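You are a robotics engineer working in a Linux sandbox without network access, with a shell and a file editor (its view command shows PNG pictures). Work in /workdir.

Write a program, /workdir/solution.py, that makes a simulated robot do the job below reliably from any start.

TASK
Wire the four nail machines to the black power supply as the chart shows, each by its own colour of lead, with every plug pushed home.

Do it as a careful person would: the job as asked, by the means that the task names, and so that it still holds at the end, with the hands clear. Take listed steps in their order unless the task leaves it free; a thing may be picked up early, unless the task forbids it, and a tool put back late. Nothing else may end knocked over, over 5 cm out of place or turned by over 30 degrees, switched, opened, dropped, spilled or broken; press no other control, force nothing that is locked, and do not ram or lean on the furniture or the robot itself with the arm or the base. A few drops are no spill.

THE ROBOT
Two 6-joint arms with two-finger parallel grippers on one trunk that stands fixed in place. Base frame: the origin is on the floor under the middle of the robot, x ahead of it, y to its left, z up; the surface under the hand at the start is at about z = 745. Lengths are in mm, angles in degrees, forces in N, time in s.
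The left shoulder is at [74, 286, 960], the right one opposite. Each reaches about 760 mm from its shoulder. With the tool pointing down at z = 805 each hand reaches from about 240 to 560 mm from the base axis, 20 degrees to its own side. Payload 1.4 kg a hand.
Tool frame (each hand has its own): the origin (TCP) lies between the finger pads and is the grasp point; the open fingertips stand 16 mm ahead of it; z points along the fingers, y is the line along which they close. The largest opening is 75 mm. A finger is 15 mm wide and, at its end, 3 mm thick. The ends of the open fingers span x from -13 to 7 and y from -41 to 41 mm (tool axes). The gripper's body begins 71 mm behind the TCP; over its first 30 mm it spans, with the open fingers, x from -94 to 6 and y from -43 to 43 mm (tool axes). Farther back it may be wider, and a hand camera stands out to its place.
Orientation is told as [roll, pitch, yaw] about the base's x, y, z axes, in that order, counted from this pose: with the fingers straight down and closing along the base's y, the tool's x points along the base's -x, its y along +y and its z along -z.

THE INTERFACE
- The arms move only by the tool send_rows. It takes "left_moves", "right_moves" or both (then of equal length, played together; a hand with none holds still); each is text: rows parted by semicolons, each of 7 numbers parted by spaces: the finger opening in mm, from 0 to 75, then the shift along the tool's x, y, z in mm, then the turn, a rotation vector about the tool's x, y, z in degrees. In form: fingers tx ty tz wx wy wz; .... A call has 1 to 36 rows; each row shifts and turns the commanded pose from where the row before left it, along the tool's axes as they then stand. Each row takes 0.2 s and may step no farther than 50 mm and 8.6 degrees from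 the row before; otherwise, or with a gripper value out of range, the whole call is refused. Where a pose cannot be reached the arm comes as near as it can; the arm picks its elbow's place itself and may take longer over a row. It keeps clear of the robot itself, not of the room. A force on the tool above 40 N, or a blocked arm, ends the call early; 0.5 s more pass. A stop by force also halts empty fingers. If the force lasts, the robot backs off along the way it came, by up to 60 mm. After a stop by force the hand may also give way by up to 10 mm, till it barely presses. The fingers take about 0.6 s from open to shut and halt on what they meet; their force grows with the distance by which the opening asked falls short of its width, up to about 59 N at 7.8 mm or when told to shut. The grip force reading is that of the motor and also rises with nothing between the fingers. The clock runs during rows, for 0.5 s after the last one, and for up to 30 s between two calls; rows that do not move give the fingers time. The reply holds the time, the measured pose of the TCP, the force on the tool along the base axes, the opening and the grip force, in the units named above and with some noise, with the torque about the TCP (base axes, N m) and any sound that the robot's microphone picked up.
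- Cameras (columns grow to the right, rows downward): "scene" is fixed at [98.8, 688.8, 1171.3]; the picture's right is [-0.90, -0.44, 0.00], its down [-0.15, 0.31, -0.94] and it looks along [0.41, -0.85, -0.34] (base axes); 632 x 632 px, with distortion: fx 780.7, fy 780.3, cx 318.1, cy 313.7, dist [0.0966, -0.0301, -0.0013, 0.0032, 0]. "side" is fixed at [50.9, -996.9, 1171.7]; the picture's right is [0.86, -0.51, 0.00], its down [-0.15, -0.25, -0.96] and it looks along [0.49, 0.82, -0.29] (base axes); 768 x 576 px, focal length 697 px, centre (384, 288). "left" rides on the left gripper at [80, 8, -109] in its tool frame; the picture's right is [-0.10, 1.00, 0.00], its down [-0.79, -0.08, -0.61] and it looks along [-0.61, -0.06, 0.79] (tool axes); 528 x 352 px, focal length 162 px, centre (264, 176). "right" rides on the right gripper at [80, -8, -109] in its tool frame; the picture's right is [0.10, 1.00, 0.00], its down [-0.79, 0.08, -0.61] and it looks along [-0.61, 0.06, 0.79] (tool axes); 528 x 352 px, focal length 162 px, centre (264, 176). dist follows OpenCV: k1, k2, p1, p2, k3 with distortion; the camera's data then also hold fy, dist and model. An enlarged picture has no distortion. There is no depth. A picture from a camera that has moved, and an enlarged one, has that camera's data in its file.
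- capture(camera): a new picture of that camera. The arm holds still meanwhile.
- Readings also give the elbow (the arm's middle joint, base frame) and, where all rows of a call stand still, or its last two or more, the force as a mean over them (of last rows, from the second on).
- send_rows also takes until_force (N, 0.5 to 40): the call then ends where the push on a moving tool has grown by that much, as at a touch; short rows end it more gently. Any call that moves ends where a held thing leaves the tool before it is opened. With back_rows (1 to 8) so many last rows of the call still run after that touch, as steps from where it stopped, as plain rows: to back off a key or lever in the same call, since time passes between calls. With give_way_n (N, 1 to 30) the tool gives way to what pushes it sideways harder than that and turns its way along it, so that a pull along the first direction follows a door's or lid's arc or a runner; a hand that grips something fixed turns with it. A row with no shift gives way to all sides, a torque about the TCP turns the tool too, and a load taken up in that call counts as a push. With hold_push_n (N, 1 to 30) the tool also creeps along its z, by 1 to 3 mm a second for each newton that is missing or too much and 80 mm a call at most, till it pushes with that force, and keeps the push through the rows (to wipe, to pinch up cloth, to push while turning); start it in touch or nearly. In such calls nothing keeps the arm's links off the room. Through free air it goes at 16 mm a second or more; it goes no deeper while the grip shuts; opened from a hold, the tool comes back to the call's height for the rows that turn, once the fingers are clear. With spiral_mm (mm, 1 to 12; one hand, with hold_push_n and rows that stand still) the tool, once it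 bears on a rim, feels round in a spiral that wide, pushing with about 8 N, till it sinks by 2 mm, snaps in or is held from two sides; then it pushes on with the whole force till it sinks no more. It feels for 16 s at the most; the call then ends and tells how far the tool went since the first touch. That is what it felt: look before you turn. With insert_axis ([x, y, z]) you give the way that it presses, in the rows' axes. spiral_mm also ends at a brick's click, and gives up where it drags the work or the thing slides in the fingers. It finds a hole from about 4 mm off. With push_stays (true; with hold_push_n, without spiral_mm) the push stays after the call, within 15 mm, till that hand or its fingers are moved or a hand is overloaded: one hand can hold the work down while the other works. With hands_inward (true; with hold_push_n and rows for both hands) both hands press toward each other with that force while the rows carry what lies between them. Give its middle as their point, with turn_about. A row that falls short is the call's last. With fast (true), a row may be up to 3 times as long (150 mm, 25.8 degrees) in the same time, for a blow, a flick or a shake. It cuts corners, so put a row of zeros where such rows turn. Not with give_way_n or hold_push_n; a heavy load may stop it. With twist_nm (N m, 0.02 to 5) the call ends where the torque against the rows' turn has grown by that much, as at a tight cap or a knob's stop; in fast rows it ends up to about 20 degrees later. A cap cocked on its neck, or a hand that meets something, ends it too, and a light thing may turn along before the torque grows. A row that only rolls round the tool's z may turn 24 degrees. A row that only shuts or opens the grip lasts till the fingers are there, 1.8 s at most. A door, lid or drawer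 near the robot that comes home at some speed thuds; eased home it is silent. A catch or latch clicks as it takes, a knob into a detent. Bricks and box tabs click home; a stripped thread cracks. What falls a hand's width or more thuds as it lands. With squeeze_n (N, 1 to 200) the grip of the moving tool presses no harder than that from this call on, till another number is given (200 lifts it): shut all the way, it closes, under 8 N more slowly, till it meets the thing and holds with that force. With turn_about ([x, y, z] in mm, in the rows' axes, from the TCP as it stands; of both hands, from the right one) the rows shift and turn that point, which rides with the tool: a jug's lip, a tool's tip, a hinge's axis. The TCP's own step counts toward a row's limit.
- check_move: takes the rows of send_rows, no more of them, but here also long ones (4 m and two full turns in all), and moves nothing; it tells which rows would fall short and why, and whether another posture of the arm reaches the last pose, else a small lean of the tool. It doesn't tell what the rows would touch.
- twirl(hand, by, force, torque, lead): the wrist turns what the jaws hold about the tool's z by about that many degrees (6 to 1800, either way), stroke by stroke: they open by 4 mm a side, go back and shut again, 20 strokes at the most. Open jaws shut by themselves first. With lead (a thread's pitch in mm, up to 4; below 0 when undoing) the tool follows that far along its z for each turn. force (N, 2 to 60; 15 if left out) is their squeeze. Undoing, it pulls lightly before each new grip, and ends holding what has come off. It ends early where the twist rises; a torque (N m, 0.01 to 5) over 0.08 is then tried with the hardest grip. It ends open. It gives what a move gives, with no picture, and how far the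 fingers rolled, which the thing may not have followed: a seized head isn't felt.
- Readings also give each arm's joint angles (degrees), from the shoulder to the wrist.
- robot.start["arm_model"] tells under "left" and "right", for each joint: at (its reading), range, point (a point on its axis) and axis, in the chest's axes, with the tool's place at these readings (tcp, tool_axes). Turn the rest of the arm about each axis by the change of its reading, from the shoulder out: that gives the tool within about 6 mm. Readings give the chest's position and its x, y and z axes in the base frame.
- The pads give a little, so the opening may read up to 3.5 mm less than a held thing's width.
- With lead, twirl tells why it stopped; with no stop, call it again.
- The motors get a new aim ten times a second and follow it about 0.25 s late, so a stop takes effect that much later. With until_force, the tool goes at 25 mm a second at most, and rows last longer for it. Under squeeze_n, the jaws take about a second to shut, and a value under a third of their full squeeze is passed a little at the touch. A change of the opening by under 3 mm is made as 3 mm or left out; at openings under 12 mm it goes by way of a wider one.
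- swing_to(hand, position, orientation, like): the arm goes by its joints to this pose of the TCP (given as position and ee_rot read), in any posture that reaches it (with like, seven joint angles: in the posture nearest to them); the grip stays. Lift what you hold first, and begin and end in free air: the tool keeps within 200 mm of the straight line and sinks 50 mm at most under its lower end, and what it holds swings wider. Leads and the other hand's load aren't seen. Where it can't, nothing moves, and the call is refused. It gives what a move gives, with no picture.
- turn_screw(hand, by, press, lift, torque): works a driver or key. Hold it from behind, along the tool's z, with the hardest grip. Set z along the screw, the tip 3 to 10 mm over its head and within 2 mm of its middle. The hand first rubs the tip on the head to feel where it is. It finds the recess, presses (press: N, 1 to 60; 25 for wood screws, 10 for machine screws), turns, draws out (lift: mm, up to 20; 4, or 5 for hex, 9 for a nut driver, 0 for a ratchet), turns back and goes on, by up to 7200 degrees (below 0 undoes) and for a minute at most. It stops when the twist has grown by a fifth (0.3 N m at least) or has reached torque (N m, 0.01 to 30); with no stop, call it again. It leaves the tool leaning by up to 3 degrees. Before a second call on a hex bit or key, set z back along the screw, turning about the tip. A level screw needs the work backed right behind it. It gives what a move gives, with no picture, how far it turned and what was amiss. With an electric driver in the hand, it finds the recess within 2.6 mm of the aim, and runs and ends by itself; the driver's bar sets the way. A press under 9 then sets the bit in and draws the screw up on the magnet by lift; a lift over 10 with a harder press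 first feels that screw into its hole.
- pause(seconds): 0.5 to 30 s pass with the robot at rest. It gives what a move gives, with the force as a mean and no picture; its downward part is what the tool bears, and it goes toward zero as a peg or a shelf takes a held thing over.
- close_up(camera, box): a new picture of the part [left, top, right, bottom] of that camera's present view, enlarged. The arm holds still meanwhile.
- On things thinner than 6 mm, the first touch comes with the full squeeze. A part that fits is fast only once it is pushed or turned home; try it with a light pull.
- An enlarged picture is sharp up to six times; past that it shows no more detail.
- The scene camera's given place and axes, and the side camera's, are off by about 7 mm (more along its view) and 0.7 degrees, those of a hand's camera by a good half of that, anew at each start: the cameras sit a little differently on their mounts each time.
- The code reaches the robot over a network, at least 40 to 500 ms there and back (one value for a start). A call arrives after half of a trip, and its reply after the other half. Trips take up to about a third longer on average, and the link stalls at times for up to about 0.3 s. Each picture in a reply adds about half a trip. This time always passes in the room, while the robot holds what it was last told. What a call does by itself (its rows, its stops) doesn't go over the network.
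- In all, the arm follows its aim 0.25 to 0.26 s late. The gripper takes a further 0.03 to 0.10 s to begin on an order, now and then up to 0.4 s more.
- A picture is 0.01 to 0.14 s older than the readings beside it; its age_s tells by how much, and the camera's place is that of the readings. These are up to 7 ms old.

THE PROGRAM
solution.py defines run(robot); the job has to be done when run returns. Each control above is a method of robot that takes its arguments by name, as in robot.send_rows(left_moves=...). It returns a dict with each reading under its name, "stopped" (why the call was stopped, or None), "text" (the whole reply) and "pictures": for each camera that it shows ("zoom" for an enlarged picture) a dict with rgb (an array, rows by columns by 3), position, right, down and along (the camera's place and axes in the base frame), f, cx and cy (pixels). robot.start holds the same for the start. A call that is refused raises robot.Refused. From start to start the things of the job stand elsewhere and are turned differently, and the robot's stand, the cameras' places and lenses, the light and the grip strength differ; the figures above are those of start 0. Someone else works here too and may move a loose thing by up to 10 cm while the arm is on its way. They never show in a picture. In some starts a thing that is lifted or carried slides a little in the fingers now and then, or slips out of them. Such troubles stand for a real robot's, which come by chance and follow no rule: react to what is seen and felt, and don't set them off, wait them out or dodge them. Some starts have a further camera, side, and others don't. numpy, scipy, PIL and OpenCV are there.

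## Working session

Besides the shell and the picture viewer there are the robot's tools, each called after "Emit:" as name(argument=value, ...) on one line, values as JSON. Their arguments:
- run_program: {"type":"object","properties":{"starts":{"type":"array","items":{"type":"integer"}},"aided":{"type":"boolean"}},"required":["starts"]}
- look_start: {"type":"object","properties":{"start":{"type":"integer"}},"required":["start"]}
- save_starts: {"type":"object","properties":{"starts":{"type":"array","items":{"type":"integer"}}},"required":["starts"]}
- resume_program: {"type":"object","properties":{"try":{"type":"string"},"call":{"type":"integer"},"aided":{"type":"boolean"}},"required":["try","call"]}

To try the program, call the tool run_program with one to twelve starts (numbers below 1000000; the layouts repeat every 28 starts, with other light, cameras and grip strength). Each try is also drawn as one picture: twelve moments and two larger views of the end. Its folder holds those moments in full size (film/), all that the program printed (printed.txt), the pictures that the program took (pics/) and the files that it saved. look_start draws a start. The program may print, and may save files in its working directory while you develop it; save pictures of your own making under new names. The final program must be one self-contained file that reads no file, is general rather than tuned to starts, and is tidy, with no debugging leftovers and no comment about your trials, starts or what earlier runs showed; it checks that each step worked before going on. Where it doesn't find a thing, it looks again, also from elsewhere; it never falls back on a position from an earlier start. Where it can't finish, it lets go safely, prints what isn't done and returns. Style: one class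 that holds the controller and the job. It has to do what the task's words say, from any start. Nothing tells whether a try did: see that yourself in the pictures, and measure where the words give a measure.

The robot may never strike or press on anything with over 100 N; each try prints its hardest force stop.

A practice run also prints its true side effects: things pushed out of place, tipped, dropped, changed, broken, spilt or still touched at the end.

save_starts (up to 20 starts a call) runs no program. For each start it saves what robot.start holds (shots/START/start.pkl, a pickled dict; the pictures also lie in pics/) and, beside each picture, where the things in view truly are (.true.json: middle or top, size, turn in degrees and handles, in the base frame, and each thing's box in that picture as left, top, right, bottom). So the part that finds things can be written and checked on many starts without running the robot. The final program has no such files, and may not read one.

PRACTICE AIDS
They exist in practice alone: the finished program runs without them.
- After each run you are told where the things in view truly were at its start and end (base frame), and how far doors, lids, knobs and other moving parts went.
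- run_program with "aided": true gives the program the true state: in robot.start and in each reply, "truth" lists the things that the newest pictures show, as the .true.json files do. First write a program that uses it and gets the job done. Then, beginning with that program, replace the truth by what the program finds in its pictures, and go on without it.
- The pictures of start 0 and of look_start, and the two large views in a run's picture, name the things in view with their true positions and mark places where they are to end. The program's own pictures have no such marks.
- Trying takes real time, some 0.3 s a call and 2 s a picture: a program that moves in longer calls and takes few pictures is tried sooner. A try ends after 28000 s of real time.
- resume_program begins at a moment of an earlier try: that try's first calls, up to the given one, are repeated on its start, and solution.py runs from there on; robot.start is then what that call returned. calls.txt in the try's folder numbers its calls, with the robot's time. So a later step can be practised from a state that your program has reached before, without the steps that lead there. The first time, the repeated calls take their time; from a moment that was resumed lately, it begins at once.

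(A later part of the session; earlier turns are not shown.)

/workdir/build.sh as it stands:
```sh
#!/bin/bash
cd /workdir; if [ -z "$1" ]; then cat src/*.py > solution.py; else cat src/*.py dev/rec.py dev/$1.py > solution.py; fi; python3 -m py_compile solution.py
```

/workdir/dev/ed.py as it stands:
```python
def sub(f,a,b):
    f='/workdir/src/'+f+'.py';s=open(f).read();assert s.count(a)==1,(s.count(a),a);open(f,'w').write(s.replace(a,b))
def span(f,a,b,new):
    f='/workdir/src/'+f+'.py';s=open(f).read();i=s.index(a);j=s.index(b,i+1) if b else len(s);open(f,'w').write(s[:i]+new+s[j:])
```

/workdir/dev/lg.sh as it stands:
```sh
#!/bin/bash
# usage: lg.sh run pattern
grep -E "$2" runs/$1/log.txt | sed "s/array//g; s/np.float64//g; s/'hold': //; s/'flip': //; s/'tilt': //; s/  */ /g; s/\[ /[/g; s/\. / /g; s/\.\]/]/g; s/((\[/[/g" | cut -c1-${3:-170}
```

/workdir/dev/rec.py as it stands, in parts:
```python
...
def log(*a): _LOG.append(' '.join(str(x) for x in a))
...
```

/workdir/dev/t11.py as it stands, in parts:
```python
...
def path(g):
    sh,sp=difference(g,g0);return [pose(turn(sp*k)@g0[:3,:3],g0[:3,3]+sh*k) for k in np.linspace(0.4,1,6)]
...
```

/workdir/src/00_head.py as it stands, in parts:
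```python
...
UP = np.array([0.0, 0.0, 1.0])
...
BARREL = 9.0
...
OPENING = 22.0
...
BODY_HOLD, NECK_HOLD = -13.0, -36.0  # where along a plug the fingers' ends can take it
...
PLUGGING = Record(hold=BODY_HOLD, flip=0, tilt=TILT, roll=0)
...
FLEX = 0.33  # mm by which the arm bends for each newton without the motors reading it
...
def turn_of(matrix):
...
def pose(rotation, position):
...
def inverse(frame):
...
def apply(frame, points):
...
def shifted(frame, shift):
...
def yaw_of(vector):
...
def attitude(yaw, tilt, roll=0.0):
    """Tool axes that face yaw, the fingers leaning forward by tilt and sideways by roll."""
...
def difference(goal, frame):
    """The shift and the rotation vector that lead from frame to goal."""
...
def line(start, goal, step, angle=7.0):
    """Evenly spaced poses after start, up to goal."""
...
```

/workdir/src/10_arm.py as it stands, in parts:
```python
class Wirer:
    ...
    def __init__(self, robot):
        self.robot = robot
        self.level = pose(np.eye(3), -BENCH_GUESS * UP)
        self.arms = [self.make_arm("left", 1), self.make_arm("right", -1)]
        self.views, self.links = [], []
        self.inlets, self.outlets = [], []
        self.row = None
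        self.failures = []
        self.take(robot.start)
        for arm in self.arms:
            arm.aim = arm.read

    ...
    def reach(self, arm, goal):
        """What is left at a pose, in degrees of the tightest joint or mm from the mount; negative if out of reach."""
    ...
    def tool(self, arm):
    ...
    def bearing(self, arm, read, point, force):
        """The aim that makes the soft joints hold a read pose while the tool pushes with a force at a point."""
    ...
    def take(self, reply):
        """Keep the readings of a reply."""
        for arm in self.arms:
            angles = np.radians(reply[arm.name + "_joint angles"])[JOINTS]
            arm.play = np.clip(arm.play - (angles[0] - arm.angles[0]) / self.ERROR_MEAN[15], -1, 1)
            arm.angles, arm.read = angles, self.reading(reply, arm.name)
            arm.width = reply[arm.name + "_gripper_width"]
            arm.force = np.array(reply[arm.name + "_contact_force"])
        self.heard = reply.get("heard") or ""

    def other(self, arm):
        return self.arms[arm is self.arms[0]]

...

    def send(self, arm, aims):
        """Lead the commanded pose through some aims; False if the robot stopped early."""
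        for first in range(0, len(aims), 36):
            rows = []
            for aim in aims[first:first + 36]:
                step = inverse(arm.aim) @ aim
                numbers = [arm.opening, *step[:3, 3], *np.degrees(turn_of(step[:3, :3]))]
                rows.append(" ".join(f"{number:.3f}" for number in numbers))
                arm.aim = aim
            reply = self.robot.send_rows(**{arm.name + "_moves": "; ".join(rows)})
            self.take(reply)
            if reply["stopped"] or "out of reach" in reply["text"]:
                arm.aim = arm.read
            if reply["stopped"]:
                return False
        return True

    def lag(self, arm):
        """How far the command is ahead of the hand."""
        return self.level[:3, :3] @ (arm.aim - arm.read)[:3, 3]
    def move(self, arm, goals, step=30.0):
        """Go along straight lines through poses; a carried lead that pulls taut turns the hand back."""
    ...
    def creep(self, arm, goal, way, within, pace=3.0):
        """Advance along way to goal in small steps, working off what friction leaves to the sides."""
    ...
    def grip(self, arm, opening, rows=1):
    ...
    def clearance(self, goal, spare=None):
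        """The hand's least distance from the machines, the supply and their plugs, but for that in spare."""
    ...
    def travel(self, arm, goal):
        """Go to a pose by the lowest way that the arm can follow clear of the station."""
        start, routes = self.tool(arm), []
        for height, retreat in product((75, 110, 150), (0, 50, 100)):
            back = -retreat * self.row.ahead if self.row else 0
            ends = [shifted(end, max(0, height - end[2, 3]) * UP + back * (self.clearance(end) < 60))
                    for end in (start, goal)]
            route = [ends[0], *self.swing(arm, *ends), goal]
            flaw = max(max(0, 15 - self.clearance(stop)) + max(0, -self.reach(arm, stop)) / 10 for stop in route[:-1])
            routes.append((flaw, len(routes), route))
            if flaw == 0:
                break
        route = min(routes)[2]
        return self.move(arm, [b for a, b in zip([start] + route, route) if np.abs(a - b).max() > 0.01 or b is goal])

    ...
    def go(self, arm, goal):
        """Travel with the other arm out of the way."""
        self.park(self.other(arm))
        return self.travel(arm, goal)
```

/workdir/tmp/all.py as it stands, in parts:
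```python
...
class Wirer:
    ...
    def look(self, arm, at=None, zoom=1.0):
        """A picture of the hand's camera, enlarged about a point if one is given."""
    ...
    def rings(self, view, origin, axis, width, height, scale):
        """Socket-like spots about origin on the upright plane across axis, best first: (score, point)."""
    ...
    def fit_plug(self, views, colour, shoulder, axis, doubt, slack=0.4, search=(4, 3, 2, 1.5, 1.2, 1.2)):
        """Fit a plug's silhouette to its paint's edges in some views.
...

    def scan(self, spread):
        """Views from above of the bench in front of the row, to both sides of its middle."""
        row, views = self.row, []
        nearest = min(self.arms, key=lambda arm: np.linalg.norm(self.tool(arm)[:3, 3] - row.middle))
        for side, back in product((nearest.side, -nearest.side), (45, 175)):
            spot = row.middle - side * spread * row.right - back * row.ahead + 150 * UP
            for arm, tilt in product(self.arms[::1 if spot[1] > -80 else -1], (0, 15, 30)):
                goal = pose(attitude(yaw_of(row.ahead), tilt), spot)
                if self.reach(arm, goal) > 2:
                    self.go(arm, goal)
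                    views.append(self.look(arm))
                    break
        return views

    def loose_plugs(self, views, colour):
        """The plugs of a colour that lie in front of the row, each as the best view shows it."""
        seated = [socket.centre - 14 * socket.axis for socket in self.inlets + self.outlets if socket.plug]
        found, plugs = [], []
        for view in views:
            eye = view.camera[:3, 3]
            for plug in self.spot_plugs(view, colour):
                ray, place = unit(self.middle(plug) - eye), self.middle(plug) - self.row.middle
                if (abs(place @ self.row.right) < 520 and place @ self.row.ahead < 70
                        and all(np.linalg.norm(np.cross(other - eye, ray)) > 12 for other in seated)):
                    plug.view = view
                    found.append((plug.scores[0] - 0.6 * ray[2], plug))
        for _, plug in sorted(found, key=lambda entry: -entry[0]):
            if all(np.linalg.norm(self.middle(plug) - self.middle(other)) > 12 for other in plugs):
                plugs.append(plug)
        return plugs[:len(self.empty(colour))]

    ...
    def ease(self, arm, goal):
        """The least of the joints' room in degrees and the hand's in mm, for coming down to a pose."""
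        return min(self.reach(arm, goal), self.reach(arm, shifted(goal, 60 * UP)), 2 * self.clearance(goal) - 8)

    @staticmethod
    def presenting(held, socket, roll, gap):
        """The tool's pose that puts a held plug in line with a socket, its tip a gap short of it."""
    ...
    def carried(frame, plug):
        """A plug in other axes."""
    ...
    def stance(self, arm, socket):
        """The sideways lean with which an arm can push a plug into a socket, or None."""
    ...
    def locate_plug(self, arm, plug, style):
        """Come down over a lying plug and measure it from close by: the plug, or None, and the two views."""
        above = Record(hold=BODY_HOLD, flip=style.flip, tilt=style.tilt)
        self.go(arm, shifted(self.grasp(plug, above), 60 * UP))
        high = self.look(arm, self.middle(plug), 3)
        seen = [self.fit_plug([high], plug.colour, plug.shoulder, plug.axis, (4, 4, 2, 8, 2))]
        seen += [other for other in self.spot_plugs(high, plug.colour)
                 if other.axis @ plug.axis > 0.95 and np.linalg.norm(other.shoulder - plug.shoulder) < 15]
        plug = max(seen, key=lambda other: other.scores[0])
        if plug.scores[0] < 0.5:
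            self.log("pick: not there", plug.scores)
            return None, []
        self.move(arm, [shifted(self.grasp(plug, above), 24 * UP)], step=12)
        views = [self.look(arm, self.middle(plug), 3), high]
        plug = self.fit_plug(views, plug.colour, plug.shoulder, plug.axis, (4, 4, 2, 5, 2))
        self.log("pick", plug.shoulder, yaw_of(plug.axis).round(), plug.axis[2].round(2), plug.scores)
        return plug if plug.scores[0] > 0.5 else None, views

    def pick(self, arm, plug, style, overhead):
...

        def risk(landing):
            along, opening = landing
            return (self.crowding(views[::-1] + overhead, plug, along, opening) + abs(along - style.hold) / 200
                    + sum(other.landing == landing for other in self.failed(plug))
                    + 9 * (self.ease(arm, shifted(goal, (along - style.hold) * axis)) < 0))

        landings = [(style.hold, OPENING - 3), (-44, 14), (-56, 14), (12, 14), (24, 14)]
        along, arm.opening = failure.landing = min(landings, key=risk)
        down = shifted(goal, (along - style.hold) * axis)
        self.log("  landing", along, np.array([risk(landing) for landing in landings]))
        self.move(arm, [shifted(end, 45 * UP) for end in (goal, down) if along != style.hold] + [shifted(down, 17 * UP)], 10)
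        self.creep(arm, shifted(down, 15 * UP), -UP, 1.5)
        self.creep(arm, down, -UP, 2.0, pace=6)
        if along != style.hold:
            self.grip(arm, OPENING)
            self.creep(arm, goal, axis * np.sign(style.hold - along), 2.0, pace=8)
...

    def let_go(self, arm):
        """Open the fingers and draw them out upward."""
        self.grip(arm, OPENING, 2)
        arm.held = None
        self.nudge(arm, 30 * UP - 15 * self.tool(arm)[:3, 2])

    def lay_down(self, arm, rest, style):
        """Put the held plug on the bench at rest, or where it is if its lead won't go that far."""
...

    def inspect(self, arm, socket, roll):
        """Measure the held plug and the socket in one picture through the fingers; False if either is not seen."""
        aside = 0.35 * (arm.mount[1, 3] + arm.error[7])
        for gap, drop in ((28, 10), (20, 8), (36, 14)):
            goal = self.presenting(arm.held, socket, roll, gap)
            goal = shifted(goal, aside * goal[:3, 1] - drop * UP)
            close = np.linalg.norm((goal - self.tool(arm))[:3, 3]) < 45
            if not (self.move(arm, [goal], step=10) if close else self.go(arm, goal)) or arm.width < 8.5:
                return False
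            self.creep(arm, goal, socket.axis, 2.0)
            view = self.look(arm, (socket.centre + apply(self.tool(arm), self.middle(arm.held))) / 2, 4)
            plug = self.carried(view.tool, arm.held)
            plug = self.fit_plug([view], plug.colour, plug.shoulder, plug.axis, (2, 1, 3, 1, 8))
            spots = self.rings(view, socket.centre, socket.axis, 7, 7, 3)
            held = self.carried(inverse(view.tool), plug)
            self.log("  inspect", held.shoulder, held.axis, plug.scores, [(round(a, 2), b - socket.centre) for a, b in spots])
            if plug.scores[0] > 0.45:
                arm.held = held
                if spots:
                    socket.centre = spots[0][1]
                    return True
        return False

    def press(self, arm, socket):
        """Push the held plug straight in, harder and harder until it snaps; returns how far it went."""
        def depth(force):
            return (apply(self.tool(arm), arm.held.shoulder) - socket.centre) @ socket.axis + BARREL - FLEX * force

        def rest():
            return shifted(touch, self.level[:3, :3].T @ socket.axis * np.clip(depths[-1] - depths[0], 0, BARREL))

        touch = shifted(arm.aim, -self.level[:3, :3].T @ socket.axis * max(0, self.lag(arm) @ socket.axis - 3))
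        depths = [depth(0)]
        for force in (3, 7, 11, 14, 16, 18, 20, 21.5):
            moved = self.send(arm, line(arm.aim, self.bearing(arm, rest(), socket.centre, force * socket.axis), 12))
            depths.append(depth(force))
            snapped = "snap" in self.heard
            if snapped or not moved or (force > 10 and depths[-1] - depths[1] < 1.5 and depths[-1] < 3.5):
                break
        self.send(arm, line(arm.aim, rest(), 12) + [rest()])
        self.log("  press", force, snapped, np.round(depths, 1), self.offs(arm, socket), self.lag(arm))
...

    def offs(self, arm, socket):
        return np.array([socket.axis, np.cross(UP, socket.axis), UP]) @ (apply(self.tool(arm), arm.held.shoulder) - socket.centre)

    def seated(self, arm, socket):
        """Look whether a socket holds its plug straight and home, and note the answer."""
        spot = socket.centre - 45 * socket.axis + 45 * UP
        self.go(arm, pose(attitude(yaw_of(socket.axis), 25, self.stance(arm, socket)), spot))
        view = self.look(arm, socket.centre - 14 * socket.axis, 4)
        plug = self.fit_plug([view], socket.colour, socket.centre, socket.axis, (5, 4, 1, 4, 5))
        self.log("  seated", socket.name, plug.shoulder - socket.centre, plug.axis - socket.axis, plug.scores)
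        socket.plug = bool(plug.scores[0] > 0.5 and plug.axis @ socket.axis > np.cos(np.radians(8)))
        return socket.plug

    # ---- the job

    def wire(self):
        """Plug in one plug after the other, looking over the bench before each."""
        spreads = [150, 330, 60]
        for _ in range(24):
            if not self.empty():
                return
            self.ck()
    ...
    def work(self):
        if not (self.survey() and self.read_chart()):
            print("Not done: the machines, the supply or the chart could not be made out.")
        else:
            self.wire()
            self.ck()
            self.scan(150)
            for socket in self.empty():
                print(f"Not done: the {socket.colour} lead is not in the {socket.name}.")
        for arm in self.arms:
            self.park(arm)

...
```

```bash
cd /workdir && export OMP_NUM_THREADS=1 OPENBLAS_NUM_THREADS=1 && python3 - <<'E'
import sys;sys.path.insert(0,'dev')
from ed import *
span('10_arm','    def send(','    def lag','''    def send(self, arm, aims):
        """Lead the commanded pose through some aims; False if the robot stopped early or fell short."""
        for first in range(0, len(aims), 36):
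            rows = []
            for aim in aims[first:first + 36]:
                step = inverse(arm.aim) @ aim
                numbers = [arm.opening, *step[:3, 3], *np.degrees(turn_of(step[:3, :3]))]
                rows.append(" ".join(f"{number:.3f}" for number in numbers))
                arm.aim = aim
            reply = self.robot.send_rows(**{arm.name + "_moves": "; ".join(rows)})
            self.heard = reply.get("heard") or ""
            self.take(self.robot.pause(seconds=1.5) if reply["stopped"] else reply)
            if reply["stopped"] or "out of reach" in reply["text"]:
                self.log("  SHORT", reply["text"].partition("(row")[2][:80])
                arm.aim = arm.read
                return False
        return True

''')
sub('10_arm','''        self.heard = reply.get("heard") or ""

    def other''','''
    def other''')
sub('10_arm','''            arm.force = np.array(reply[arm.name + "_contact_force"])
''','')
sub('00_head','''        self.row = None
''','''        self.row, self.heard = None, ""
''')
sub('10_arm','product((75, 110, 150), (0, 50, 100))','product((75, 110, 150), (0, 50, 100, -50))')
sub('10_arm','''            ends = [shifted(end, max(0, height - end[2, 3]) * UP + back * (self.clearance(end) < 60))
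''','''            ends = [shifted(end, max(0, height - end[2, 3]) * UP + back * ((self.clearance(end) < 60) == (retreat > 0)))
''')
sub('10_arm','max(0, -self.reach(arm, stop)) / 10','max(0, 2 - self.reach(arm, stop)) / 4')
sub('10_arm','''        return self.travel(arm, goal)
''','''        return self.travel(arm, goal) or (not arm.held and self.travel(arm, goal))
''')
span('40_plan','    def scan(','    def loose_plugs','''    def hover(self, spot):
        """Bring a hand high over a spot on the bench, facing the row; returns its arm, or None."""
        for arm, tilt in product(self.arms[::1 if spot[1] > -80 else -1], (0, 15, 30)):
            goal = pose(attitude(yaw_of(self.row.ahead), tilt), np.r_[spot[:2], 150])
            if self.reach(arm, goal) > 2:
                self.go(arm, goal)
                return arm
        return None

    def scan(self, spread):
        """Views from above of the bench in front of the row, to both sides of its middle."""
        row = self.row
        nearest = min(self.arms, key=lambda arm: np.linalg.norm(self.tool(arm)[:3, 3] - row.middle))
        arms = (self.hover(row.middle - side * spread * row.right - back * row.ahead)
                for side, back in product((nearest.side, -nearest.side), (45, 175)))
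        return [self.look(arm) for arm in arms if arm]

''')
sub('40_plan','''        return min(self.reach(arm, goal), self.reach(arm, shifted(goal, 60 * UP)), 2 * self.clearance(goal) - 8)
''','''        return min(2 * self.clearance(goal) - 8, *(self.reach(arm, shifted(goal, up * UP)) for up in (0, 30, 60)))
''')
sub('50_act','Record(hold=BODY_HOLD, flip=style.flip, tilt=style.tilt)','Record(**{**vars(style), "hold": BODY_HOLD})')
span('50_act','        along, arm.opening = failure.landing','    def let_go','''        self.log("  landing", np.array([risk(landing) for landing in landings]))
        covered = max(risk(landings[0]), risk(landings[3])) > 0.3
        along, arm.opening = failure.landing = min(landings, key=risk)
        down = shifted(goal, (along - style.hold) * axis)
        self.move(arm, [shifted(end, 45 * UP) for end in (goal, down) if along != style.hold] + [shifted(down, 17 * UP)], 10)
        self.creep(arm, shifted(down, 15 * UP), -UP, 1.5)
        self.creep(arm, down, -UP, 2.0, pace=6)
        if along != style.hold:
            self.grip(arm, OPENING)
            self.creep(arm, goal, axis * np.sign(style.hold - along), 2.0, pace=8)
        if np.linalg.norm((self.tool(arm) - goal)[:3, 3]) < 6:
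            self.grip(arm, 0, 2)
        arm.held = self.carried(inverse(self.tool(arm)), plug)
        arm.held.shoulder[1] = arm.held.axis[1] = 0
        self.log("  width", arm.width, along, (self.tool(arm) - goal)[:3, 3], self.lag(arm))
        least, most = (9.5, 11.4) if style.hold == BODY_HOLD else (2.5, 11.4)
        ends = [shifted(goal, 8 * UP - back * axis) for back in (35, 25, 15, 8, 0)[0 if covered else 2:]]
        end = next((end for end in ends if self.ease(arm, end) > 2), ends[-1])
        if least < arm.width < most and self.move(arm, [end], step=8):
            for up in (25, 55):
                self.move(arm, [shifted(end, up * UP)])
                self.look(arm, apply(self.tool(arm), self.middle(arm.held)), 3)
            self.log("  lifted", covered)
            self.failures.pop()
            return True
        self.let_go(arm)
        return False

''')
span('50_act','    def inspect','    def offs','''    def inspect(self, arm, socket, roll):
        """Measure the held plug and the socket in one picture through the fingers; False if either is not seen."""
        aside = 0.35 * (arm.mount[1, 3] + arm.error[7])
        for gap, drop in ((28, 10), (20, 8), (36, 14), (14, 8)):
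            goal = self.presenting(arm.held, socket, roll, gap)
            goal = shifted(goal, aside * goal[:3, 1] - drop * UP)
            if self.reach(arm, goal) < 2:
                continue
            close = np.linalg.norm((goal - self.tool(arm))[:3, 3]) < 45
            if not (self.move(arm, [goal], step=10) if close else self.go(arm, goal)) or arm.width < 8.5:
                return False
            self.creep(arm, goal, socket.axis, 2.0)
            view = self.look(arm, (socket.centre + apply(self.tool(arm), self.middle(arm.held))) / 2, 4)
            plug = self.carried(view.tool, arm.held)
            plug = self.fit_plug([view], plug.colour, plug.shoulder, plug.axis, (2, 1, 3, 1, 8))
            spots = self.rings(view, socket.centre, socket.axis, 7, 7, 3)
            held = self.carried(inverse(view.tool), plug)
            self.log("  inspect", held.shoulder, held.axis, plug.scores, [(round(a, 2), b - socket.centre) for a, b in spots])
            if plug.scores[0] > 0.55:
                arm.held = held
                if spots and spots[0][0] > 0.5:
                    socket.centre = spots[0][1]
                    return True
        return False

    def press(self, arm, socket):
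        """Push the held plug straight in, harder and harder; True once it is heard to snap home."""
        def depth(force):
            return (apply(self.tool(arm), arm.held.shoulder) - socket.centre) @ socket.axis + BARREL - FLEX * force

        def rest():
            return shifted(touch, self.level[:3, :3].T @ socket.axis * np.clip(depths[-1] - depths[0], 0, BARREL))

        touch = shifted(arm.aim, -self.level[:3, :3].T @ socket.axis * max(0, self.lag(arm) @ socket.axis - 3))
        depths, snapped = [depth(0)], False
        for force in (3, 7, 11, 14, 16, 18, 20, 21.5):
            aim = self.bearing(arm, rest(), socket.centre, force * socket.axis)
            if np.linalg.norm(difference(aim, rest())[1]) > np.radians(37):
                break
            moved = self.send(arm, line(arm.aim, aim, 12))
            depths.append(depth(force))
            snapped = "snap" in self.heard
            if snapped or not moved or (force > 10 and depths[-1] - depths[1] < 1.5 and depths[-1] < 3.5):
                break
        self.send(arm, line(arm.aim, rest(), 12) + [rest()])
        self.log("  press", force, snapped, np.round(depths, 1), self.offs(arm, socket), np.degrees(np.linalg.norm(difference(aim, rest())[1])).round())
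        return snapped or "snap" in self.heard

    def plug_in(self, arm, socket):
        """Bring the held plug home in a socket and let go of it; where that fails, lay it down in front."""
        roll = self.stance(arm, socket)
        for left, up in ((0, 0), (0, 0), (0, -2), (0, 2), (2, 0), (-2, 0)):
            if not self.inspect(arm, socket, roll):
                break
            offset = left * np.cross(UP, socket.axis) + up * UP
            goals = [shifted(self.presenting(arm.held, socket, roll, gap), offset) for gap in (16, 8, 3, -2)]
            if not (self.move(arm, goals[:2], step=8) and self.creep(arm, goals[2], socket.axis, 0.8)
                    and self.creep(arm, goals[3], socket.axis, 1.3, pace=1.5)):
                break
            self.log("  touch", self.offs(arm, socket), (arm.aim - arm.read)[:3, 3])
            if self.press(arm, socket) or not self.move(arm, goals[:1], step=6):
                socket.plug = True
                self.let_go(arm)
                return True
        self.lay_down(arm, Record(shoulder=socket.centre - 70 * socket.axis, axis=socket.axis), PLUGGING)
        return False

''')
span('50_act','    def seated','    # ---- the job','''    def review(self, sockets):
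        """Look from above whether some neighbouring sockets hold their plugs."""
        middle = np.mean([socket.centre for socket in sockets], axis=0)
        arm = self.hover(middle - 10 * self.row.ahead) or self.hover(middle - 80 * self.row.ahead)
        for socket in sockets if arm else []:
            view = self.look(arm, socket.centre - 14 * socket.axis, 5)
            plug = self.fit_plug([view], socket.colour, socket.centre, socket.axis, (5, 4, 0.3, 4, 3))
            self.log("  review", socket.name, np.array([socket.axis, np.cross(UP, socket.axis), UP]) @ (plug.shoulder - socket.centre), plug.axis - socket.axis, plug.scores)

''')
sub('50_act','''            self.scan(150)
''','''            self.scan(150)
            inlets = sorted(self.inlets, key=lambda socket: socket.centre @ self.row.right)
            for sockets in (inlets[:2], self.outlets, inlets[2:]):
                self.review(sockets)
''')
E
sed -i "s/s\/'tilt': \/\/;/s\/'tilt': \/\/; s\/'roll': \/\/;/" dev/lg.sh; ./build.sh x
```

```text
Traceback (most recent call last):
  File "<stdin>", line 28, in <module>
  File "/workdir/dev/ed.py", line 2, in sub
    f='/workdir/src/'+f+'.py';s=open(f).read();assert s.count(a)==1,(s.count(a),a);open(f,'w').write(s.replace(a,b))
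                                                      ^^^^^^^^^^^^^
AssertionError: (0, '        self.row = None\n')
```

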